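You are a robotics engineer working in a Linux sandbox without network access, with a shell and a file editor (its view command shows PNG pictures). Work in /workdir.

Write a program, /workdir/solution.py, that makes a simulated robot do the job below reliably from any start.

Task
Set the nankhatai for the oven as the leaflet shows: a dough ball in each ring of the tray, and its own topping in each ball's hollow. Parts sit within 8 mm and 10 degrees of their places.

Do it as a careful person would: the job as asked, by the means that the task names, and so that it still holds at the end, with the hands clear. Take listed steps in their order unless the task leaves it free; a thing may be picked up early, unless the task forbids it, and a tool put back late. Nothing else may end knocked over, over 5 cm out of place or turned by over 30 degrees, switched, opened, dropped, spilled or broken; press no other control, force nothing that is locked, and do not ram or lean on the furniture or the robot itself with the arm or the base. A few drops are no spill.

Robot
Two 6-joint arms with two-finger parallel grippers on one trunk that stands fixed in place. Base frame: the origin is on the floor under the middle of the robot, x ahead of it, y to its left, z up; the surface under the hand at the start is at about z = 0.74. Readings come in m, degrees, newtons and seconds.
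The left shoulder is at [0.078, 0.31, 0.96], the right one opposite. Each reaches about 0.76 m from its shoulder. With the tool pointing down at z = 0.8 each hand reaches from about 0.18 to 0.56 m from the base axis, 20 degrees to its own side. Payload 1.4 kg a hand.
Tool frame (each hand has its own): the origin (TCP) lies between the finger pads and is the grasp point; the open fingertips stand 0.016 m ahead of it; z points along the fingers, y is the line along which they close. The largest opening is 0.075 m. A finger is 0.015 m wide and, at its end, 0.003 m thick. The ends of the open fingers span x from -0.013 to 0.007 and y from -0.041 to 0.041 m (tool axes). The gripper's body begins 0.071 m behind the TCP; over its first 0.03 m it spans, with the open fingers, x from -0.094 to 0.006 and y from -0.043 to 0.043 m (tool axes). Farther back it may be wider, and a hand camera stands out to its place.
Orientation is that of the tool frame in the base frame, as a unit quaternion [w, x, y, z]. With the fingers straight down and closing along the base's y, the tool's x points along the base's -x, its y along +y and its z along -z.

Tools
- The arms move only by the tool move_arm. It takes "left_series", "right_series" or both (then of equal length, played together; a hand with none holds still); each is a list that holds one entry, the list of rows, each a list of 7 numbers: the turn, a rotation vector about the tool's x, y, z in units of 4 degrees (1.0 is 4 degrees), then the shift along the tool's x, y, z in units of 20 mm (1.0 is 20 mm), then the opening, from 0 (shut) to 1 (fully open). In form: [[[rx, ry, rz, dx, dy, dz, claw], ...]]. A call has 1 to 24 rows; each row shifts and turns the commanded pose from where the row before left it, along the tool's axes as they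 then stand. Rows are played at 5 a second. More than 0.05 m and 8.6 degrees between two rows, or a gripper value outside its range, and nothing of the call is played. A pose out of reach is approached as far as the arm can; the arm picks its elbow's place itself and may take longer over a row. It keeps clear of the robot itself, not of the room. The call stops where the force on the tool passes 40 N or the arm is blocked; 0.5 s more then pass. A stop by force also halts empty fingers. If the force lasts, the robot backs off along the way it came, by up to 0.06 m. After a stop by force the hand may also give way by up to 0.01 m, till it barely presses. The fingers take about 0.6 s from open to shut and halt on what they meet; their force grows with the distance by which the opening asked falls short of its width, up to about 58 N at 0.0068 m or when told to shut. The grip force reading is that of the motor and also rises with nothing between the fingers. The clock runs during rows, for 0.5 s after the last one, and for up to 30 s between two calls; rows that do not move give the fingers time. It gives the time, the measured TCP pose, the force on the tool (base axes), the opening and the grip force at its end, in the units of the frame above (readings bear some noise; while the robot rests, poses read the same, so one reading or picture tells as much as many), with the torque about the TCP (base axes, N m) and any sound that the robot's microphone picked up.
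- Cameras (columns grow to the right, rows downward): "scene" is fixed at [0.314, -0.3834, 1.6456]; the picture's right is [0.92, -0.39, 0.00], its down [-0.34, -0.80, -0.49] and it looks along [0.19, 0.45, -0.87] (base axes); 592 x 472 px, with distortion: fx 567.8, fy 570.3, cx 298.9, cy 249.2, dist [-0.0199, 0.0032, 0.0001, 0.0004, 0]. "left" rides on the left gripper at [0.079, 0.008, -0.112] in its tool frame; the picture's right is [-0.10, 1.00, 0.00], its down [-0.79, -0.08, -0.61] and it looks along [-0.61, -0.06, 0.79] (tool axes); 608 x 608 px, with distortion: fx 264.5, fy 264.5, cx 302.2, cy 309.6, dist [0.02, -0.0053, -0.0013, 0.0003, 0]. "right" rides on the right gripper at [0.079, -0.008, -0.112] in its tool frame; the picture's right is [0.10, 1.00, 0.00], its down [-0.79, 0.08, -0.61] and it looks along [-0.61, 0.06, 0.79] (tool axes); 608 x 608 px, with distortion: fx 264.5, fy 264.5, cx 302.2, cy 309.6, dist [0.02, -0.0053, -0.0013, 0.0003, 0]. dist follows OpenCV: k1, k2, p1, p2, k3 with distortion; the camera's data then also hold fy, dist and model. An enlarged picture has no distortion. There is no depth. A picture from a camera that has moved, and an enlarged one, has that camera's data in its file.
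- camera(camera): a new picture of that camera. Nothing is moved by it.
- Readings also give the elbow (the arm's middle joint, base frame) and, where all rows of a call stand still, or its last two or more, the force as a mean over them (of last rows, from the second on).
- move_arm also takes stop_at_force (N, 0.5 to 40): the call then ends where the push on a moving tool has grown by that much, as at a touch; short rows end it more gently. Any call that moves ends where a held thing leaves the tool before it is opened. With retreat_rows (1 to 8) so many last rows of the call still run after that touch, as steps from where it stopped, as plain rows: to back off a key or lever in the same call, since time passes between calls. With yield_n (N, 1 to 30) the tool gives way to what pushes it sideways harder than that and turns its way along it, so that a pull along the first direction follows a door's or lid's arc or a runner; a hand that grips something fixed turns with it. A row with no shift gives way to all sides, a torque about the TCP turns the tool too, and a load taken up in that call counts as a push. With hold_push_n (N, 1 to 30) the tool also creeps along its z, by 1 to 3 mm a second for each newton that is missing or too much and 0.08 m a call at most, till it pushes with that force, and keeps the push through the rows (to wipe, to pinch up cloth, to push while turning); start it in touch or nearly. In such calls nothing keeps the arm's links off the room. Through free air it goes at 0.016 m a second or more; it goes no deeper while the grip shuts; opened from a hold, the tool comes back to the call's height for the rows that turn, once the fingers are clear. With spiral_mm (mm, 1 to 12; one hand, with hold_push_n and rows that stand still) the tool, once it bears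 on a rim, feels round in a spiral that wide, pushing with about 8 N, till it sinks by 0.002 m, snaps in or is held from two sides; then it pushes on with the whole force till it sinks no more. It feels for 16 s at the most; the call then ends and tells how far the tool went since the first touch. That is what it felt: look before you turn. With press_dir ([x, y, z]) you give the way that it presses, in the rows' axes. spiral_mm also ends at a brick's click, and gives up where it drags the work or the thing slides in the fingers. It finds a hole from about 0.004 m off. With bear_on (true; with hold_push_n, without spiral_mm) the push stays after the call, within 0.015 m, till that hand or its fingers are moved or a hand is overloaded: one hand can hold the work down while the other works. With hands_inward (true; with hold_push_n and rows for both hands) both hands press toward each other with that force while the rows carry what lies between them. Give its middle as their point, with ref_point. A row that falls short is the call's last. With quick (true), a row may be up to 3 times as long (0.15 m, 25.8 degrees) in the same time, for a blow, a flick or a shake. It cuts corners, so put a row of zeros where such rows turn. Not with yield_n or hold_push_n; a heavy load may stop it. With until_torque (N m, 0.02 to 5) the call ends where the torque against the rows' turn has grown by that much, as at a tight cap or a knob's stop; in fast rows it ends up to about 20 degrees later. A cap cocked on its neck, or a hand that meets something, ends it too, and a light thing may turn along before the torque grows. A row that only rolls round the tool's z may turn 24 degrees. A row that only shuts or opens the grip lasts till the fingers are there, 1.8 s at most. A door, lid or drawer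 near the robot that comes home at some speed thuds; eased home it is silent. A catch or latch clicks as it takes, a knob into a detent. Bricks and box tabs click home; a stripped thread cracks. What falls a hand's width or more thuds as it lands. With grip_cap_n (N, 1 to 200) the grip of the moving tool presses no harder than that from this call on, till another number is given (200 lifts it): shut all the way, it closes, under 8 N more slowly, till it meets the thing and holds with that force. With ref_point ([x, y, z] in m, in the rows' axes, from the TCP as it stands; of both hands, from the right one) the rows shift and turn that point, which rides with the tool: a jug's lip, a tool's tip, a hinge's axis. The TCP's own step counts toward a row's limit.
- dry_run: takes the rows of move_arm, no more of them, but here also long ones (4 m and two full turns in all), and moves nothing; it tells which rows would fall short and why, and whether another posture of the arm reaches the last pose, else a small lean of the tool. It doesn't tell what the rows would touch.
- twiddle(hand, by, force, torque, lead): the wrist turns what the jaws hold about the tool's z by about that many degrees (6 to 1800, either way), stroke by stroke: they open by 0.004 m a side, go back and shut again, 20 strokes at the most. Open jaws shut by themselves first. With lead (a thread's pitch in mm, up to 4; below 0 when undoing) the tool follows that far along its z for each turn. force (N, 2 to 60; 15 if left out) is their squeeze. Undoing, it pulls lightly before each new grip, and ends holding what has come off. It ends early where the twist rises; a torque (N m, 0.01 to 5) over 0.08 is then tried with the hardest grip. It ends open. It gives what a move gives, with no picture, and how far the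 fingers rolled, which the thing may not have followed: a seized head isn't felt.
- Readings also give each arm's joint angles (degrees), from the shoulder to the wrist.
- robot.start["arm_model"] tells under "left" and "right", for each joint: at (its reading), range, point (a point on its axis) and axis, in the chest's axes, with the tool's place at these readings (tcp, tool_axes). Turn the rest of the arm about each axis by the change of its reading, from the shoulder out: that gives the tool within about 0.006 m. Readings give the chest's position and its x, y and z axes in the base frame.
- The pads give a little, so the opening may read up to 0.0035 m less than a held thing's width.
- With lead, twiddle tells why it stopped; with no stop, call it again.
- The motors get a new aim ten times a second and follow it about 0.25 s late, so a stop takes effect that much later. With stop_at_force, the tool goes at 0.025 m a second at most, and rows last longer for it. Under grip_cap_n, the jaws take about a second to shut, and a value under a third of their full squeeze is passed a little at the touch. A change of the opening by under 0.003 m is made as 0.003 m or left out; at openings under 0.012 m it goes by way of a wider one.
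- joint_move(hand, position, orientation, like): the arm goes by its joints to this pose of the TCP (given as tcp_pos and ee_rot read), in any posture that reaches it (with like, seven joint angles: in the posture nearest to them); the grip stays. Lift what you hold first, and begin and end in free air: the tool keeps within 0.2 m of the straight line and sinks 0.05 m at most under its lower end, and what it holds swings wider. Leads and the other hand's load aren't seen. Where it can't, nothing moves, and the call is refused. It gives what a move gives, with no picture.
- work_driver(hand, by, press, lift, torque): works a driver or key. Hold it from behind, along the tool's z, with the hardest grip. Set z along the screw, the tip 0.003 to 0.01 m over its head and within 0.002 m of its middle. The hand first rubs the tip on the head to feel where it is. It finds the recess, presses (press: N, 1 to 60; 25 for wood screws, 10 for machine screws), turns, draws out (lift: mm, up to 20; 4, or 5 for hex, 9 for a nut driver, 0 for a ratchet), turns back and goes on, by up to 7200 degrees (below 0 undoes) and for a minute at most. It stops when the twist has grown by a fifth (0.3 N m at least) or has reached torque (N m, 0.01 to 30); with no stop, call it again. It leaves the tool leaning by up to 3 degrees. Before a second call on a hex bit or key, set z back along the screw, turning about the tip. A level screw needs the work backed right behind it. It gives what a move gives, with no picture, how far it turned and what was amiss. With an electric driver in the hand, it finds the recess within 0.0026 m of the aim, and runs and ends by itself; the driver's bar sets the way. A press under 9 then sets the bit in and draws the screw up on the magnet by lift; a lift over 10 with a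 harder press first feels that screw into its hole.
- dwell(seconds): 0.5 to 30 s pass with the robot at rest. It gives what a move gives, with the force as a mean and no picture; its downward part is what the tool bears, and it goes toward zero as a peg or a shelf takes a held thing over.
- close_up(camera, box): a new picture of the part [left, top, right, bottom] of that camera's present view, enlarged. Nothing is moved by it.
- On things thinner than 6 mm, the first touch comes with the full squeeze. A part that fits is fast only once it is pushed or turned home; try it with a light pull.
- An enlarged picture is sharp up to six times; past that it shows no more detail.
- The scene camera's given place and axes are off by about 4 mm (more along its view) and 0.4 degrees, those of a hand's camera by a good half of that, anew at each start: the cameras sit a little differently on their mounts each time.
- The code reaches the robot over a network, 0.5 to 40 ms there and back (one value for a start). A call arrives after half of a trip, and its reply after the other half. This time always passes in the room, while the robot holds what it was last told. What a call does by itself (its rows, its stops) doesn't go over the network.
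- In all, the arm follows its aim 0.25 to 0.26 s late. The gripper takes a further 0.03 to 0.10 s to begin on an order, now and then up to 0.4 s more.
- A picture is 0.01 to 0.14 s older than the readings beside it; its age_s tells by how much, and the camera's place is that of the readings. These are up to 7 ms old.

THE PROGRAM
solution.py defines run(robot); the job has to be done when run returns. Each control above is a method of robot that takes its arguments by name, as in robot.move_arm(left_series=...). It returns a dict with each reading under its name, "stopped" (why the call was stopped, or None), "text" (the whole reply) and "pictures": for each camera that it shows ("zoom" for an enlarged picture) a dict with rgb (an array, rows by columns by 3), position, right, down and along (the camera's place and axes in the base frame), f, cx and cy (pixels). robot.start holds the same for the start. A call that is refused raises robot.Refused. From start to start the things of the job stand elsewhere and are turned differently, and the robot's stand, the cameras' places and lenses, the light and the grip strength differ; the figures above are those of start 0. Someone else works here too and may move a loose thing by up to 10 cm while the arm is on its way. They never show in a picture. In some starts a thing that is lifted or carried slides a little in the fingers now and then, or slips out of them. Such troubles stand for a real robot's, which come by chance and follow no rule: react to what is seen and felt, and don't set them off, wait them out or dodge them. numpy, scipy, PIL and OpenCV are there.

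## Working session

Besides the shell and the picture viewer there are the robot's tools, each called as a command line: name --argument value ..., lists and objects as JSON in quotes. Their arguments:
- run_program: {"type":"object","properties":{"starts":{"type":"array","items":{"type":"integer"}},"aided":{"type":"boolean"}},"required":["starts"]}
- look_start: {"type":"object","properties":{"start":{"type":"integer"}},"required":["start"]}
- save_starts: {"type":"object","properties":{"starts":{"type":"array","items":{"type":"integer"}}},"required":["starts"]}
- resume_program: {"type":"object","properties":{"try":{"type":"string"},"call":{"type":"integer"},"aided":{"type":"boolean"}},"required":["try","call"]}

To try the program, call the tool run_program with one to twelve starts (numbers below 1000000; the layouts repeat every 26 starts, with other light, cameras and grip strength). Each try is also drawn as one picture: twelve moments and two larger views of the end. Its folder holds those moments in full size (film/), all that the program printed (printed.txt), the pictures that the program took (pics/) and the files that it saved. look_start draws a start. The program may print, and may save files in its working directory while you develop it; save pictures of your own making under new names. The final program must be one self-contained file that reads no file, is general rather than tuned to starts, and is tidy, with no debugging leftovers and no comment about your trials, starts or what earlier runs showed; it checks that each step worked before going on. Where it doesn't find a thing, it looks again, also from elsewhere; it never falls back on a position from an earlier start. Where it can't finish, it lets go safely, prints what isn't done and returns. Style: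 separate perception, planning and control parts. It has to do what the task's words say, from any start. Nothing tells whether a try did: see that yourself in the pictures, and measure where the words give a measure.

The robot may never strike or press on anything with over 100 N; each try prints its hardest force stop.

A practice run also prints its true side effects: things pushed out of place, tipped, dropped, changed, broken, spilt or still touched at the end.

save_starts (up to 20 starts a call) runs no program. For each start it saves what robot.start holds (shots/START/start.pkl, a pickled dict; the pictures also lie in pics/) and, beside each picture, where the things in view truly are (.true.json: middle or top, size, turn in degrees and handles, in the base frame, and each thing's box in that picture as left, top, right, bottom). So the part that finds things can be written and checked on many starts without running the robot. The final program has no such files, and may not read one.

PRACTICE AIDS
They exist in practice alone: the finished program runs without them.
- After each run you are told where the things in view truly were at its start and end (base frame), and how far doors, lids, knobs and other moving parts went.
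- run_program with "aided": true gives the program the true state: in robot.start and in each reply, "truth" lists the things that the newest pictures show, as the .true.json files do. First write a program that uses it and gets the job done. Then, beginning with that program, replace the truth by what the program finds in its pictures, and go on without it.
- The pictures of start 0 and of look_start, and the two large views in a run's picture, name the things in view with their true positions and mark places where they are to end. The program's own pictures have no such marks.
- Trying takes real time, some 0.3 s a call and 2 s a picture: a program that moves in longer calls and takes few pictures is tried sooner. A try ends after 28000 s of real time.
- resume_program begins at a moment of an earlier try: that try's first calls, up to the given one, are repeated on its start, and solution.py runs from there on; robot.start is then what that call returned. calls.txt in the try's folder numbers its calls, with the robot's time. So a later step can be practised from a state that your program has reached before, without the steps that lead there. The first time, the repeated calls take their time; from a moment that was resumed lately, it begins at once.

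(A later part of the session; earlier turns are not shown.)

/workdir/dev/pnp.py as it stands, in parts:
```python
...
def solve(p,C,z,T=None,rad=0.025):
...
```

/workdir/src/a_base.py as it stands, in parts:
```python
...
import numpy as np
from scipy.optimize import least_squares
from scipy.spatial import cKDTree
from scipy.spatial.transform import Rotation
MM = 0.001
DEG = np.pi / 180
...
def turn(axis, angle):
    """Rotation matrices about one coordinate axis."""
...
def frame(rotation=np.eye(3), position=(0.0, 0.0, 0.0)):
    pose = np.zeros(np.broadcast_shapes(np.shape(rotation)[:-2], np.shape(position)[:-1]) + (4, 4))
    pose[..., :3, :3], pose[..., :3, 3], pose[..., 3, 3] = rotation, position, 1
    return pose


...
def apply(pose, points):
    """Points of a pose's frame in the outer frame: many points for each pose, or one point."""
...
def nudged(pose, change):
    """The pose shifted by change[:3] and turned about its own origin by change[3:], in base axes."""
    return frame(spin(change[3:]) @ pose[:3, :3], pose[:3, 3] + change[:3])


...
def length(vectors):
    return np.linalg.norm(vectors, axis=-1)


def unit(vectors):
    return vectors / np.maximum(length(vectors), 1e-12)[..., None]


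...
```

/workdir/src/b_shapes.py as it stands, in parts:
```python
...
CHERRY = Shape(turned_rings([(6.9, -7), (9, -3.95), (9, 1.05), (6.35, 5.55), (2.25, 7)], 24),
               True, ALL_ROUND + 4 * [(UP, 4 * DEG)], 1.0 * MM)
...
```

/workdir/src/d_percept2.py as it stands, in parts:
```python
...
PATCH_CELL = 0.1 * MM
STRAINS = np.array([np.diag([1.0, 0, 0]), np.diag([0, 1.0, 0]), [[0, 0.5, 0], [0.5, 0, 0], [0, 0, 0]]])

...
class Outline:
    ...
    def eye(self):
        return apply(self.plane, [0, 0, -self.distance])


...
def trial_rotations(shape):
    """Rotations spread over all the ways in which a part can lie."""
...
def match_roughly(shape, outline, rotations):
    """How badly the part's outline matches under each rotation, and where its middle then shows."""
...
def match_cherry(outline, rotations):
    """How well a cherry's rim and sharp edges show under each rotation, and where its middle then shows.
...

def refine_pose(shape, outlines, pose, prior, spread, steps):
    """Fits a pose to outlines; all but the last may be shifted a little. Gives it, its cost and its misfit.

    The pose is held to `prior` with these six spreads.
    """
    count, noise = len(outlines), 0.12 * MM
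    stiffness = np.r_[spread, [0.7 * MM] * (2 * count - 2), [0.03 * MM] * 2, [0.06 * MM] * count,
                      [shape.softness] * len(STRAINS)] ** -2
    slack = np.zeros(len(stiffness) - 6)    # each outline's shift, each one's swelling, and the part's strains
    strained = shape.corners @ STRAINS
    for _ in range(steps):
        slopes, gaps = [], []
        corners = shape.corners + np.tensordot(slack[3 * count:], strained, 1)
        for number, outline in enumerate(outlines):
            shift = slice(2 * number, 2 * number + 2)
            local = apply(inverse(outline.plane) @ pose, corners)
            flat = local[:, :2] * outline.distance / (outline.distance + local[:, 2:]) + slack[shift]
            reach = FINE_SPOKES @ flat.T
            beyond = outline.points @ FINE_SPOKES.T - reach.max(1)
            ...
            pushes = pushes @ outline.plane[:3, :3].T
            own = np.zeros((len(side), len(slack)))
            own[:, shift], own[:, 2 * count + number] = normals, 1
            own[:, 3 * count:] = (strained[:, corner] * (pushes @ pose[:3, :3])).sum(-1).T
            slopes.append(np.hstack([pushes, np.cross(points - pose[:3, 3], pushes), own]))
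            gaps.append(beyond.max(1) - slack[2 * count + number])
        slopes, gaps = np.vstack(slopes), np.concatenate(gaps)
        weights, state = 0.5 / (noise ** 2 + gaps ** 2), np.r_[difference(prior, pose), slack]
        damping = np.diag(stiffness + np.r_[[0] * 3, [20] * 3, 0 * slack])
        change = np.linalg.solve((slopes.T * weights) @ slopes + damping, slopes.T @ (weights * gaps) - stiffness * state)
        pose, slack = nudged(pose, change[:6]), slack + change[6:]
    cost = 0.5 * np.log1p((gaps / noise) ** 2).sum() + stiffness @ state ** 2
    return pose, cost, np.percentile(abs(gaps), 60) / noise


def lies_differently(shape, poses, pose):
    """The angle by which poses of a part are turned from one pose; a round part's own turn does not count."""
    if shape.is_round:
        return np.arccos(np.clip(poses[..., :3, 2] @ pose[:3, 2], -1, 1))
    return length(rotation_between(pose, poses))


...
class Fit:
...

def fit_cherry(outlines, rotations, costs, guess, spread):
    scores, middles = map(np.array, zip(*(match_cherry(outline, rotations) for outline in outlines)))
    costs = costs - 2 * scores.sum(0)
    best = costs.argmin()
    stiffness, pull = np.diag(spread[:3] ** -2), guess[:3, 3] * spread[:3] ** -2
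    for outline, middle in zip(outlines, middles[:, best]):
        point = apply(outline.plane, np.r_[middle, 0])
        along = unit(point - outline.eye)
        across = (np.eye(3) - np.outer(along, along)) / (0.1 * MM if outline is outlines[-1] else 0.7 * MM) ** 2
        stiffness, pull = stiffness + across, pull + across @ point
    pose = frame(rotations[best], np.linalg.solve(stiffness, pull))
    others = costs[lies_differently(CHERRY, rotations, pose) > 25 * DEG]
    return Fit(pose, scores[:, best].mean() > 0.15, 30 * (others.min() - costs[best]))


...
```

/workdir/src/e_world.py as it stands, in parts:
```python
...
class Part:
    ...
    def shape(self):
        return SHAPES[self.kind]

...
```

```bash
cd /workdir && cat src/h_job.py; cat dev/trace.py; cat dev/brief.sh
```

```text
# ======================================================================================
# The job
# ======================================================================================

RESTS = {"left": frame(hand_rotation(35 * DEG, 0), [0.25, 0.45, 0.88]),
         "right": frame(hand_rotation(-5 * DEG, 0), [0.28, -0.32, 0.88])}
CALIBRATION_VIEWS = 10
CLEAR_LEAD = 10         # of a fit that leaves no doubt about how a part lies


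class Unfinished(Exception):
    """The job cannot go on."""


class TrayMoved(Exception):
    """The tray is no longer where it was measured."""


class Scout:
    """Moves the cameras about to find out where things are. One arm is out at a time; the other rests."""

    def __init__(self, robot):
        self.robot = robot
        self.rng = np.random.default_rng(0)
        self.arms = {side: Arm(robot, side) for side in RESTS}
        self.out = set(RESTS)
        self.unknown_terrain = Terrain(CLUTTER_Z + 5 * MM)
        self.world = None

    def terrain(self):
        return self.world.terrain() if self.world else self.unknown_terrain

    def park(self, keep=None):
        for side in sorted(self.out - {keep}):
            self.arms[side].travel(RESTS[side], self.terrain(), OPEN)
            self.out.discard(side)

    def arm(self, side):
        self.park(keep=side)
        self.out.add(side)
        return self.arms[side]

    def arm_near(self, point):
        return self.arm(min(self.arms, key=lambda side: length(point - self.arms[side].model.foot) - 0.08 * (side in self.out)))

    def look_over(self, arm, centre, radius, terrain):
        """Takes the camera to where it looks down on a patch of the table, if there is such a place."""
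        loaded = len(arm.load) > 0
        pose = plan_overview(arm.model, arm.joints, centre, radius, terrain, self.rng, arm.opening if loaded else OPEN, arm.load)
        if pose is not None:
            arm.travel(pose, terrain, None if loaded else OPEN)

    def locate_tray(self):
        """The tray's pose, from the scene camera if that sees it, else from a hand."""
        self.park()
        for side in (None, None, "left", "right"):
            if side:
                self.look_over(self.arm(side), np.array([0.52, 0.13, LINER_Z]), 0.22, self.unknown_terrain)
            picture = self.arms[side].picture() if side else Picture(self.robot.camera(camera="scene")["pictures"]["scene"])
            tray = find_tray(picture)
            if tray is not None:
                return tray
        raise Unfinished("the tray was not found")

    def calibrate(self, arm, tray):
        """Measures the errors of an arm's readings, and its camera's colour cast, on the rings of the tray."""
        model, tints = arm.model, []
        for _ in range(2 * CALIBRATION_VIEWS):
            pose = plan_calibration_view(model, arm.joints, tray, self.unknown_terrain, self.rng)
            if pose is None:
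                continue
            arm.travel(pose, self.unknown_terrain, OPEN)
            picture = arm.picture()
            sighting = sight_camera(picture, tray)
            if sighting:
                model.learn(arm.joints, arm.play, *sighting)
                picture.pose, centres = sighting[0], apply(tray, RINGS)
                seen = in_sight(model.mount, apply(inverse(arm.pose), centres))
                tints += list(tint(picture.sample(centres[None])[0, seen]))
            if len(model.sightings) == CALIBRATION_VIEWS:
                arm.cast = np.median(tints, 0)
                return
        raise Unfinished(f"the {arm.side} camera did not see the tray's rings")

    def prepare(self):
        """Calibrates both arms on a tray that stays where it is meanwhile, and surveys the table."""
        tray = self.locate_tray()
        for _ in range(3):
            for side in self.arms:
                self.arms[side].model = ArmModel(side)
                self.calibrate(self.arm(side), tray)
            before, tray = tray, self.locate_tray()
            if is_same_tray(tray, before):
                return self.survey(before)
        raise Unfinished("the tray does not stay in its place")

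    def survey(self, tray, wide=False):
        """Looks over the tray and the boards beside it, or over all the table in reach, and maps what is there."""
        across = np.arange(0.66, -0.45, -0.13) if wide else tray[1, 3] + np.array([0.37, 0.21, 0.0, -0.2, -0.34])
        ahead = np.array([0.3, 0.45, 0.6]) + self.rng.uniform(-0.03, 0.03) if wide else np.array([0.4, 0.61])
        views = []
        for number, y in enumerate(across):
            for x in ahead[::(-1) ** number]:
                centre = np.array([x, y, BOARD_Z])
                arm = self.arm_near(centre)
                self.look_over(arm, centre, 0.12, self.unknown_terrain)
                views.append(arm.view())
        world = self.world or World()
        world.arrange(tray, *map_table(views, tray))
        world.mirages.clear()
        world.observe(*views)
        self.world = world

    def inspect(self, part):
        """Measures a part from close by and from several sides. One that is not there is forgotten."""
        arm, outlines, ways, fit = self.arm_near(part.centre), [], [], None
        part.exact = False
        for look in range(5):
            pose = plan_close_look(arm.model, arm.joints, part, ways, self.world, self.rng)
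            if pose is None:
                continue
            arm.travel(pose, self.terrain(), OPEN)
            ways.append(unit(arm.camera_pose[:3, 3] - part.centre))
            outline = arm.outline(part.kind, part.centre)
            if look == 0 or outline is None:
                self.world.observe(arm.view())
                if part not in self.world.parts:
                    return
            if outline is None:
                continue
            outlines.append(outline)
            if len(outlines) > 1:
                trial = fit_part(part.shape, outlines[-3:], part.pose)
                if trial.matches:
                    fit, eye = trial, outline.eye
                    if fit.lead > CLEAR_LEAD:
                        break
        if fit:
            self.world.record(part, fit.pose, eye)
        else:
            self.world.parts.remove(part)
            self.world.mirages.append(part)

    def remeasure(self, arm, part):
        """Where a measured part shows from the camera's present place; None if it is not as it was."""
        outline = arm.outline(part.kind, part.centre)
        fit = outline and fit_part(part.shape, [outline], part.pose, np.r_[[1.5 * MM] * 3, [1.5 * DEG] * 3])
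        if fit and fit.matches and length(fit.pose[:3, 3] - part.centre) < 3.5 * MM:
            return frame(part.pose[:3, :3], fit.pose[:3, 3])
        return None

    def review(self):
        """Looks once more at every part on the tray, and measures anew whatever has changed."""
        for ring in range(len(RINGS)):
            centre = apply(self.world.tray, RINGS[ring])
            parts = [part for part in self.world.parts if length((part.centre - centre)[:2]) < RING_RADIUS]
            if parts:
                arm = self.arm_near(centre)
                pose = plan_close_look(arm.model, arm.joints, parts[-1], [], self.world, self.rng)
                if pose is not None:
                    arm.travel(pose, self.terrain(), OPEN)
                for part in [part for part in parts if not part.exact or self.remeasure(arm, part) is None]:
                    if part in self.world.parts:
                        self.inspect(part)


class Transfer:
    """Carries out one move of a part, and checks each stage of it."""

    def __init__(self, scout, part, move):
        self.scout, self.world, self.part, self.move = scout, scout.world, part, move
        self.arm = scout.arm(move.side)
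        self.source = None      # while the fingers are shut on the part: the tool's pose at which it was taken

    def run(self):
        """Whether the part was taken and set down. In any case the hand ends empty and clear of the table."""
        try:
            return self.take() and self.deliver()
        except Blocked as stop:
            print(f"the {self.arm.side} arm was stopped while moving a piece of {self.part.kind}: {stop}")
            return False
        finally:
            self.back_out()

    def take(self):
        """Shuts the fingers on the part, if that is still as it was measured."""
        arm, part, grasp, terrain = self.arm, self.part, self.move.grasp, self.world.terrain()
        arm.travel(hover_over(part.pose @ grasp.holds, terrain, hand_points(grasp.openings)), terrain, grasp.openings)
        seen = self.scout.remeasure(arm, part)
        part.exact = False
        if seen is None:
            return False
        bound = (1.5 if part.shape is BALL else 0.8) * MM
        if not arm.settle(seen @ grasp.holds, max(bound, MM), bound, 1.2 * MM):
            return False
        arm.set_opening(grasp.widths - part.shape.squeeze - 0.3 * MM * min(part.slips, 3))
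        self.source = arm.pose
        self.world.parts.remove(part)
        line = self.source[:3, 1]
        self.hold(shifted(seen, line * (line @ (self.source[:3, 3] - seen[:3, 3]))))
        self.measure_hold(np.r_[[1.5 * MM] * 2, 0.5 * MM, [1.5 * DEG] * 2, 6 * DEG])
        return True

    def hold(self, pose):
        self.move = replace(self.move, grasp=replace(self.move.grasp, holds=inverse(pose) @ self.arm.pose))
        self.arm.load = apply(inverse(self.move.grasp.holds), self.part.shape.dots)

    def held_pose(self):
        return self.arm.pose @ inverse(self.move.grasp.holds)

    def measure_hold(self, spread=np.r_[[0.7 * MM] * 3, [1 * DEG] * 3]):
        """Whether the part shows in the fingers. Measures how it sits there: nearly as expected, or else slid."""
        expected = self.held_pose()
        outline = self.arm.outline(self.part.kind, expected[:3, 3])
        for trial in (spread, np.r_[[4 * MM] * 3, [20 * DEG] * 3]) if outline else ():
            fit = fit_part(self.part.shape, [outline], expected, trial)
            if fit.matches:
                self.hold(fit.pose)
                break
        return outline is not None

    def deliver(self):
        """Carries the part to its setting, sees that both are as expected, and lets go."""
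        arm, world = self.arm, self.world
        for _ in range(5):
            arm.rise(world.terrain())
            self.scout.look_over(arm, self.move.setting[:3, 3], 0.06, world.terrain())
            self.check_table()
            if not (self.measure_hold() and self.adapt()):
                return False
            terrain = world.terrain()
            arm.travel(hover_over(self.move.release, terrain, hand_points(arm.opening, arm.load)), terrain)
            self.check_table()
            self.measure_hold()
            if not self.adapt():
                return False
            sideways = 4 * MM if self.move.ring is None else 1.5 * MM if self.part.shape is BALL else MM
            is_over = length((self.move.release - arm.pose)[:2, 3]) < 15 * MM
            if is_over and arm.settle(self.move.release, sideways, 1.2 * MM, DROP):
                self.part.placings += self.move.ring is not None
                self.let_go(self.held_pose())
                return True
        return False

    def check_table(self):
        view = self.arm.view()
        if self.move.ring is not None:
            tray = find_tray(view.picture, self.world.tray, 2.5)
            if tray is not None and not is_same_tray(tray, self.world.tray):
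                raise TrayMoved
        self.world.observe(view)

    def adapt(self):
        move = adapt_move(self.arm.model, self.world, self.part, self.move, self.scout.rng)
        self.move = move or self.move
        return bool(move)

    def let_go(self, pose):
        """Opens the fingers; the part is expected at this pose."""
        self.part.pose = pose
        self.world.parts.append(self.part)
        self.source, self.arm.load = None, NO_LOAD
        self.arm.set_opening(max(self.arm.opening, self.move.grasp.widths) + 2 * RELEASE_GAP)

    def back_out(self):
        """Puts a part that is still held back where it was, and lifts the open hand."""
        arm, terrain = self.arm, self.world.terrain()
        if self.source is not None:
            arm.rise(terrain)
            self.scout.look_over(arm, self.part.centre, 0.06, terrain)
            if self.measure_hold():
                arm.travel(hover_over(self.source, terrain, hand_points(arm.opening, arm.load)), terrain)
                arm.settle(shifted(self.source, DROP * UP), 1.5 * MM, 1.2 * MM, DROP)
            else:
                self.part.slips += 1
            self.let_go(self.part.pose)
        arm.rise(self.world.terrain())


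class Job:
    def __init__(self, robot):
        self.scout = Scout(robot)

    @property
    def world(self):
        return self.scout.world

    def run(self):
        self.scout.prepare()
        for _ in range(4):
            try:
                for kind in ROWS:
                    self.fill_row(kind)
                self.scout.review()
            except TrayMoved:
                self.scout.survey(self.scout.locate_tray())
                self.scout.review()
            if not self.missing():
                return

    def missing(self):
        """How many parts of each kind are not in their places."""
        counts = {kind: 3 - len(self.world.places(kind)) + len(self.world.open_places(kind)) if self.world else 3 for kind in ROWS}
        return {kind: count for kind, count in counts.items() if count}

    def fill_row(self, kind):
        """Does one step of the leaflet."""
        world, searches = self.world, 0
        for _ in range(70):
            places = world.open_places(kind)
            if not places:
                return
            loose = [part for part in world.parts if part.kind == kind and part.failures < 6 and world.ring_of(part) is None]
            if not loose:
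                if searches == 2:
                    return
                self.scout.survey(world.tray, wide=searches > 0)
                searches += 1
                continue
            part = min(loose, key=lambda part: (part.score < 0.8, part.failures // 2, not part.exact, part.centre[0]))
            if part.exact:
                self.advance(part, places)
            else:
                self.scout.inspect(part)

    def advance(self, part, places):
        """Takes a part one move nearer to one of these places, or clears the way for that."""
        world, models = self.world, [arm.model for arm in self.scout.arms.values()]
        move = plan_move(models, world, part, places, self.scout.rng)
        if move is None or not Transfer(self.scout, part, move).run():
            part.failures += 1
        if move and part in world.parts:
            self.scout.inspect(part)


def run(robot):
    job = Job(robot)
    try:
        job.run()
    except (Unfinished, Blocked, robot.Refused) as reason:
        print(f"stopped early: {reason}")
    job.scout.park()
    missing = job.missing()
    print("not in place: " + ", ".join(f"{count} {kind}" for kind, count in missing.items()) if missing else "all parts are in place")


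# ---- development tracing (never part of the final file)
import pickle, time, traceback
np.set_printoptions(precision=1, suppress=True, linewidth=220, floatmode='fixed', sign=' ')
LOG = dict(outl=[], views=[], cal={}, snaps=[])
CAP = [3000]
class Tap:
    def __init__(s, robot): s.r = robot; s.start = robot.start; s.Refused = robot.Refused; s.last = robot.start; s.n = 0; s.truth = []; s.pic = None; s.clock = 0; s.k = 0; s.t0 = time.time()
    def __getattr__(s, n):
        def f(**k):
            if time.time() - s.t0 > CAP[0]: raise TimeoutError('dev cap')
            s.last = getattr(s.r, n)(**k); s.n += 1; s.clock = s.last.get('clock', s.clock)
            if n == 'move_arm': s.mv = s.last
            if n in ('camera', 'close_up'): s.truth = s.last.get('truth') or []; s.pic = list(s.last['pictures'].values())[0]; s.k += 1
            if s.last.get('stopped'): P('STOPPED', s.last['stopped'][:90])
            for line in s.last.get('text', '').split('\n'):
                if 'sound' in line.lower() or 'thud' in line.lower(): P('SOUND', line)
            return s.last
        return f
TAP = None
OUT = open('trace.txt', 'w')
def P(*a): print(f'[{TAP.n} {TAP.clock:.0f}s]', *a, flush=True, file=OUT)
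def desc(T): return 'y%.0f p%.0f r%.0f' % (wrap(bearing(T[:3, 1]) - np.pi / 2) / DEG, np.arctan2(-T[2, 0], -T[2, 2]) / DEG, np.arcsin(T[2, 1]) / DEG)
def pdesc(T): return '%s t%.0f yaw%.0f' % (T[:3, 3] * 1000, tilt(T) / DEG, bearing(T[:3, 0]) / DEG)
OFF = [np.eye(4)]
def vs_truth(kind, pose):
    m = [t for t in TAP.truth if kind in t['name']]
    if not m: return ''
    pose = OFF[0] @ pose
    t = min(m, key=lambda t: length(pose[:3, 3] - t['centre']))
    return '| err %s true t%d dyaw %.0f' % ((pose[:3, 3] - t['centre']) * 1000, t['tilt'], 0 if SHAPES[kind].is_round else wrap(bearing(pose[:3, 0]) - t['yaw'] * DEG) / DEG)
def hook(owner, name):
    old = getattr(owner, name) if isinstance(owner, type) else owner[name]
    def deco(f):
        def new(*a, **k): return f(old, *a, **k)
        if isinstance(owner, type): setattr(owner, name, staticmethod(new) if isinstance(owner.__dict__[name], staticmethod) else new)
        else: owner[name] = new
    return deco
G = globals()
def meta(p): return {k: v for k, v in p.items() if k != 'rgb'}
def dump(): pickle.dump(LOG, open('log.pkl', 'wb'))
@hook(Scout, 'locate_tray')
def _(old, s):
    T = old(s); tt = [t for t in TAP.truth if 'tray' in t['name']]
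    if tt: OFF[0] = tray_pose(*tt[0]['centre'][:2], tt[0]['yaw'] * DEG) @ inverse(T)
    P('tray', pdesc(T)); LOG['off'] = OFF[0]; return T
@hook(ArmModel, 'learn')
def _(old, m, joints, play, camera, cov):
    tip = inverse(m.mount)[:3, 3]; m.errs = getattr(m, 'errs', []) + [length(apply(m.camera_pose(joints, play), tip) - apply(camera, tip)) * 1000]
    old(m, joints, play, camera, cov)
@hook(Scout, 'calibrate')
def _(old, s, arm, tray):
    old(s, arm, tray); P('calibrated', arm.side, np.array(arm.model.errs), 'cast', arm.cast * 100)
    LOG['cal'][arm.side] = dict(err=arm.model._errors, cast=arm.cast, sight=arm.model.sightings)
@hook(Scout, 'survey')
def _(old, s, tray, wide=False):
    old(s, tray, wide); w = s.world
    P('survey', wide, [np.round(b[1] * 1000).tolist() for b in w.boards], ' '.join('%s(%.0f,%.0f)%.2f' % (p.kind[:4], *p.centre[:2] * 1000, p.score) for p in w.parts))
    LOG['table'] = (w.tray, w.boards, np.packbits(w.clutter))
@hook(Arm, 'view')
def _(old, a):
    v = old(a); LOG['views'].append(dict(n=TAP.n, k=TAP.k, side=a.side, pose=v.picture.pose, opening=a.opening, load=a.load, meta=meta(TAP.pic))); return v
@hook(World, 'observe')
def _(old, w, *views):
    before = list(w.parts); old(w, *views)
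    d = lambda p: '%s(%.0f,%.0f,%.0f)%.2f' % (p.kind[:4], *p.centre * 1000, p.score)
    gone, new = [d(p) for p in before if p not in w.parts], [d(p) for p in w.parts if p not in before]
    if before and (gone or new): P('  observe: gone', gone, 'new', new)
@hook(Arm, 'outline')
def _(old, arm, kind, centre):
    o = old(arm, kind, centre)
    LOG['outl'].append(dict(n=TAP.n, k=TAP.k, side=arm.side, kind=kind, guess=centre.copy(), pose=arm.camera_pose, tool=arm.pose, opening=arm.opening, held=len(arm.load) > 0, meta=meta(TAP.pic), truth=TAP.truth, ok=o is not None))
    if o is None: P('   no outline', kind, centre * 1000)
    return o
FITS = []
@hook(G, 'fit_part')
def _(old, shape, outlines, guess, spread=None):
    f = old(shape, outlines, guess, spread); FITS.append('%s%.0f' % ('' if f.matches else 'BAD', min(f.lead, 99)))
    LOG['outl'][-1].setdefault('fits', []).append(dict(guess=guess, spread=spread, pose=f.pose, matches=f.matches, count=len(outlines))); return f
def fits():
    s = ','.join(FITS); FITS.clear(); return s
@hook(Scout, 'inspect')
def _(old, s, part):
    old(s, part)
    if part in s.world.parts:
        pl = s.world.places(part.kind); near = min(pl.values(), key=lambda T: length(T[:3, 3] - part.centre), default=None)
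        extra = '' if near is None or length(near[:3, 3] - part.centre) > 0.02 else 'PLACE off %s turn %.1f ring %s' % ((part.centre - near[:3, 3]) * 1000, lies_differently(part.shape, part.pose, near) / DEG, s.world.ring_of(part))
        P('inspect', part.kind, pdesc(part.pose), fits(), vs_truth(part.kind, part.pose), extra)
    else: P('inspect', part.kind, part.centre * 1000, 'MIRAGE' if part in s.world.mirages else 'GONE', fits(), vs_truth(part.kind, part.pose))
@hook(Scout, 'remeasure')
def _(old, s, arm, part):
    T = old(s, arm, part); P('  remeasure', part.kind, 'CHANGED' if T is None else (T[:3, 3] - part.centre) * 1000, fits(), vs_truth(part.kind, part.pose if T is None else T)); return T
@hook(G, 'plan_move')
def _(old, models, world, part, places, rng):
    LOG['snaps'].append(dict(n=TAP.n, part=world.parts.index(part), parts=[dict(vars(p)) for p in world.parts])); dump()
    t0 = time.process_time(); mv = old(models, world, part, places, rng)
    if mv is None: P('PLAN NONE', part.kind)
    else: P('PLAN', part.kind, mv.side, 'w%.1f gap%.1f' % (mv.grasp.widths * 1000, (mv.grasp.openings - mv.grasp.widths) * 500), desc(part.pose @ mv.grasp.holds), 'r%.2f' % mv.grasp.risks, '-> ring', mv.ring, pdesc(mv.setting), desc(mv.release), 'drop %.1f' % (1000 * (mv.release - mv.setting @ mv.grasp.holds)[2, 3]), 'risk %.2f' % mv.risk, '%.1fs' % (time.process_time() - t0))
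    return mv
@hook(Arm, 'settle')
def _(old, a, goal, *b):
    n = TAP.n; ok = old(a, goal, *b)
    P('  settle', ok, 'calls', TAP.n - n, 'miss', (apply(a.pose, FINGERTIP) - apply(goal, FINGERTIP)) * 1000, 'rot', rotation_between(goal, a.pose) / DEG, 'elbow %.0f' % (a.joints[2] / DEG), 'F', TAP.mv[a.side + '_wrist_force']); return ok
@hook(Arm, 'set_opening')
def _(old, a, w):
    n, c = TAP.n, TAP.clock; old(a, w); P('  opening %.1f -> %.1f' % (w * 1000, a.opening * 1000), 'calls', TAP.n - n, '%.1fs' % (TAP.clock - c), 'grip', TAP.mv[a.side + '_grip_force'])
@hook(Transfer, 'measure_hold')
def _(old, t, *spread):
    before = t.held_pose(); r = old(t, *spread); d = difference(before, t.held_pose())
    P('  hold', d[:3] * 1000, d[3:] / DEG, fits(), 'w%.1f/%.1fN' % (t.arm.opening * 1000, TAP.mv[t.arm.side + '_grip_force']), 't%.0f' % (tilt(t.held_pose()) / DEG), vs_truth(t.part.kind, t.held_pose())); return r
@hook(Transfer, 'adapt')
def _(old, t):
    ring = t.move.ring; ok = old(t)
    if not ok or ring != t.move.ring: P('  ADAPT', ok, ring, '->', t.move.ring)
    return ok
@hook(Transfer, 'run')
def _(old, t):
    ok = old(t)
    if not ok: P('TRANSFER FAILED')
    return ok
_run = run
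def run(robot):
    global TAP
    TAP = Tap(robot); t0 = time.time()
    try: _run(TAP)
    except Exception: print(traceback.format_exc())
    P('real %.0fs cpu %.0fs' % (time.time() - t0, time.process_time())); dump()
#!/bin/bash
# only the unusual lines of a trace, with the plan before them
grep -nE 'PLAN NONE|FAILED|STOPPED|SOUND|MIRAGE|GONE|CHANGED|ADAPT|BAD|no outline|settle False|survey|tray|ring None$|real|calls ([6-9]|[0-9][0-9])' /workdir/runs/$1/trace.txt | sed 's/  */ /g' | cut -c1-${2:-170}
```

```bash
cd /workdir && cp -r src src_bak_021 && python - <<'EOF'
import re
def sub(path, old, new, count=1):
    s = open(path).read()
    assert s.count(old) >= 1, (path, old[:60])
    open(path, 'w').write(s.replace(old, new) if count == 0 else s.replace(old, new, count))

# ---- perception: anisotropic priors
p = 'src/d_percept2.py'
sub(p, '''def refine_pose(shape, outlines, pose, prior, spread, steps):
    """Fits a pose to outlines; all but the last may be shifted a little. Gives it, its cost and its misfit.

    The pose is held to `prior` with these six spreads.
    """
    count, noise = len(outlines), 0.12 * MM
    stiffness = np.r_[spread, [0.7 * MM] * (2 * count - 2), [0.03 * MM] * 2, [0.06 * MM] * count,
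                      [shape.softness] * len(STRAINS)] ** -2
    slack = np.zeros(len(stiffness) - 6)    # each outline's shift, each one's swelling, and the part's strains
    strained = shape.corners @ STRAINS
    for _ in range(steps):''', '''def pose_doubt(shifts, turns, axes=np.eye(3)):
    """What a pose may be off by, one error to a column: spreads along and about some axes."""
    return np.kron(np.eye(2), axes) * np.r_[np.broadcast_to(shifts, 3), np.broadcast_to(turns, 3)]


def refine_pose(shape, outlines, pose, prior, doubt):
    """Fits a pose to outlines and a doubtful prior. Gives it, its cost and its misfit."""
    count, noise = len(outlines), 0.12 * MM
    # Fitted along with it: each outline's shift (the last one is trusted), each one's swelling, the part's strains.
    spreads = np.r_[[0.7 * MM] * (2 * count - 2), [0.03 * MM] * 2, [0.06 * MM] * count, [shape.softness] * len(STRAINS)]
    stiffness, slack = block_diag(np.linalg.inv(doubt @ doubt.T), np.diag(spreads ** -2)), 0 * spreads
    damping = stiffness + np.diag(np.r_[[0] * 3, [20] * 3, slack])
    strained = shape.corners @ STRAINS
    for _ in range(12):''')
sub(p, '''        damping = np.diag(stiffness + np.r_[[0] * 3, [20] * 3, 0 * slack])
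        change = np.linalg.solve((slopes.T * weights) @ slopes + damping, slopes.T @ (weights * gaps) - stiffness * state)''',
'''        change = np.linalg.solve((slopes.T * weights) @ slopes + damping, slopes.T @ (weights * gaps) - stiffness @ state)''')
sub(p, "stiffness @ state ** 2", "state @ stiffness @ state")
s = open(p).read()
i = s.index('def fit_cherry(')
s = s[:i] + '''def fit_cherry(outlines, rotations, guess, doubt):
    scores, middles = map(np.array, zip(*(match_cherry(outline, rotations) for outline in outlines)))
    total = scores.sum(0)
    best = total.argmax()
    stiffness = np.linalg.inv(doubt @ doubt.T)[:3, :3]
    pull = stiffness @ guess[:3, 3]
    for outline, middle in zip(outlines, middles[:, best]):
        point = apply(outline.plane, np.r_[middle, 0])
        along = unit(point - outline.eye)
        across = (np.eye(3) - np.outer(along, along)) / (0.1 * MM if outline is outlines[-1] else 0.7 * MM) ** 2
        stiffness, pull = stiffness + across, pull + across @ point
    pose = frame(rotations[best], np.linalg.solve(stiffness, pull))
    others = total[lies_differently(CHERRY, rotations, pose) > 25 * DEG]
    return Fit(pose, scores[:, best].mean() > 0.15, 60 * (total[best] - others.max(initial=-np.inf)))


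def fit_part(shape, outlines, guess):
    """The pose that explains a part's outlines best; it is near the guess, but may lie any way."""
    rotations, doubt = np.concatenate([trial_rotations(shape), guess[None, :3, :3]]), pose_doubt(8 * MM, 10.0)
    if shape is CHERRY:
        return fit_cherry(outlines, rotations, guess, doubt)
    costs = sum(match_roughly(shape, outline, rotations)[0] for outline in outlines)
    starts = []
    for start in frame(rotations[np.argsort(costs)[:200]], guess[:3, 3]):
        if len(starts) < 4 and (not starts or lies_differently(shape, np.array(starts), start).min() > 35 * DEG):
            starts.append(start)
    if not shape.is_round:
        starts += list(starts[0] @ frame(turn(0, DEG * np.arange(0, 360, 30)) @ turn(2, [[0], [np.pi]])).reshape(-1, 4, 4))
    fits = [refine_pose(shape, outlines, start, start, doubt) for start in starts + [guess]]
    pose, cost, misfit = min(fits, key=lambda fit: fit[1])
    others = [fit[1] for fit in fits if lies_differently(shape, fit[0], pose) > 25 * DEG]
    return Fit(pose, misfit < MOST_MISFIT, min(others, default=np.inf) - cost)


def refit_part(shape, outline, expected, doubt):
    """The pose of a part that should lie as expected, by one outline; None if that does not match."""
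    if shape is CHERRY:
        fit = fit_cherry([outline], expected[None, :3, :3], expected, doubt)
        return fit.pose if fit.matches else None
    loosest = doubt[:, 3 + length(doubt[:, 3:].T).argmax()]
    fits = [refine_pose(shape, [outline], nudged(expected, step * loosest), expected, doubt) for step in (-1, 0, 1)]
    pose, _, misfit = min(fits, key=lambda fit: fit[1])
    return pose if misfit < MOST_MISFIT else None
'''
open(p, 'w').write(s)
sub(p, "STRAINS = np.array(", "MOST_MISFIT = 1.5        # of an outline that is a part's own, in units of its noise\nSTRAINS = np.array(")
sub('src/a_base.py', "from scipy.optimize import least_squares\n", "from scipy.linalg import block_diag\nfrom scipy.optimize import least_squares\n")
EOF
cat dev/common.py dev/runlog.py dev/t_hold.py dev/t_surv.py dev/t_sight.py; ls runs | tail -20
```

```text
import sys,pickle,json,time,glob
sys.path.insert(0,'/workdir/dev')
exec(''.join(open(f).read() for f in sorted(glob.glob('/workdir/src/*.py'))))
from util import loadpic,save,scat
np.set_printoptions(precision=2,suppress=True,linewidth=220,floatmode='fixed',sign=' ')
def load_log(run):
    L=pickle.load(open(f'../runs/{run}/log.pkl','rb'));L['run']=run;L['models']={}
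    for h,c in L['cal'].items():
        m=ArmModel(h);m._set_errors(c['err']);L['models'][h]=m
    L['files']=sorted([f for f in glob.glob(f'../runs/{run}/pics/*.png') if '/000_' not in f],key=lambda f:int(f.split('/')[-1].split('_')[0]))
    ns=[int(l.split()[0]) for l in open(f'../runs/{run}/calls.txt') if l.split()[-1] in('camera','close_up')];L['k']={n:i for i,n in enumerate(ns)}
    return L
def log_pic(L,e):
    f=L['files'][L['k'][e['n']]];d=dict(e['meta']);d['rgb']=cv2.imread(f)[:,:,::-1].copy()
    return Picture(d,e['pose'],L['cal'][e['side']]['cast'])
def log_view(L,e): return TableView(log_pic(L,e),L['models'][e['side']].mount,e['opening'],e['load'])
def stitched(V,W):
    im=np.zeros(TABLE.shape+(3,),np.float32);w=np.zeros(TABLE.shape)+1e-9
    for v in V:
        P=v.grid.points(BOARD_Z);k=v.shows(P)/length(P-v.eye)**8;im[v.window]+=v.picture.sample(P)*k[...,None];w[v.window]+=k
    im=(im/w[...,None]).astype(np.uint8).copy();P=TABLE.points(TABLE_Z)
    for b in W.boards+[(W.tray,TRAY_SIZE)]: im[abs(inside_plate(*b,P))<0.0006]=(0,255,255)
    im[W.clutter&~morph(W.clutter,'narrow',2*MM)]=(255,0,255)
    for p in W.parts: c=TABLE.cells(p.centre);cv2.circle(im,(int(c[1]),int(c[0])),24 if p.shape is BALL else 13,(255,255,255),1)
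    for v in V: c=TABLE.cells(v.eye);cv2.circle(im,(int(c[1]),int(c[0])),5,(0,255,0),-1)
    return im[::-1,::-1]
exec(open('common.py').read());exec(open('runlog.py').read())
ims=[]
def draw(L,e,size=256):
    pic=log_pic(L,e);im=pic.rgb.astype(np.uint8).copy();o=trace_outline(pic,e['kind'],e['guess'])
    im=np.clip(im*1.3,0,255).astype(np.uint8)
    if o:
        for p in pic.project(apply(o.plane,np.column_stack([o.points,0*o.points[:,0]]))): cv2.circle(im,(int(p[0]),int(p[1])),2,(0,255,0),-1)
    if e.get('fits'):
        P=pic.project(apply(e['fits'][-1]['pose'],SHAPES[e['kind']].corners));cv2.polylines(im,[cv2.convexHull(P.astype(np.int32))],True,(0,255,255),1)
    F=pic.project(apply(e['tool'],finger_points(e['opening']))).reshape(4,-1,2)
    for f in F[[0,2]]: cv2.polylines(im,[f.astype(np.int32)],False,(255,0,255),1)
    im=cv2.resize(im,(size,size),interpolation=cv2.INTER_AREA);cv2.putText(im,str(e['n']),(3,14),0,0.5,(255,255,255),1);return im
for a in sys.argv[1:]:
    run,ns=a.split(':');L=load_log(run)
    for n in ns.split(','): ims.append(draw(L,[e for e in L['outl'] if e['n']==int(n)][0],320))
while len(ims)%4: ims.append(0*ims[0])
save('a',np.vstack([np.hstack(ims[k:k+4]) for k in range(0,len(ims),4)]))
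exec(open('common.py').read());exec(open('runlog.py').read())
ims=[]
for run in sys.argv[1:]:
    L=load_log(run);V=[log_view(L,e) for e in L['views'][:10]];W=World();tray=L['table'][0];W.arrange(tray,*map_table(V,tray));W.observe(*V)
    print(run,[np.round(b[1]*1000) for b in W.boards],len(W.parts),[f'{p.kind[:4]}{p.centre[:2]}{p.score:.2f}' for p in W.parts if p.score<0.9 and p.shape is not BALL]);print([v.eye for v in V])
    ims.append(cv2.resize(stitched(V,W),None,fx=0.66,fy=0.66,interpolation=cv2.INTER_AREA))
while len(ims)%2: ims.append(0*ims[0])
save('a',np.vstack([np.hstack(ims[k:k+2]) for k in range(0,len(ims),2)]))
save('b',np.vstack([np.hstack([cv2.resize(v.picture.rgb,(360,360),interpolation=cv2.INTER_AREA) for v in V[k:k+5]]) for k in (0,5)]).astype(np.uint8))
exec(open('common.py').read());exec(open('runlog.py').read())
for run in sys.argv[1:]:
    L=load_log(run);tray=L['table'][0];out=[]
    for e in L['views'][10:]:
        if not len(e['load']): continue
        pic=log_pic(L,e);m=L['models'][e['side']];tip=apply(inverse(m.mount),FINGERTIP);p=apply(e['pose'],tip)
        if p[2]>0.80 or inside_plate(tray,TRAY_SIZE,p)<0: continue
        t0=time.time();f=fit_rings(pic,tray,np.r_[[3*MM]*3,[0.7*DEG]*3],(6*MM,4*MM,3*MM));t1=time.time()
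        g,c=search_tray(pic,tray);t2=time.time()
        if f:
            d=apply(f[0],tip)-p;v=f[0][:3,:3]@tip;J=np.hstack([np.eye(3),-np.cross(np.eye(3),v)*1]);sd=np.sqrt(np.diag(J@f[1]@J.T))
        print(e['n'],e['side'][0],np.round(p*1000),'cam z %.0f'%(e['pose'][2,3]*1000),'count %.1f'%c,(d*1000,sd*1000) if f else None,'%.2f %.2f'%(t1-t0,t2-t1))
018_start32
018_start34
018_start36
018_start38
018_start41
019_start27
019_start29
019_start31
019_start35
019_start39
020_start40
020_start42
020_start43
020_start46
020_start48
021_start1
021_start18
021_start2
021_start6
022_start6
```

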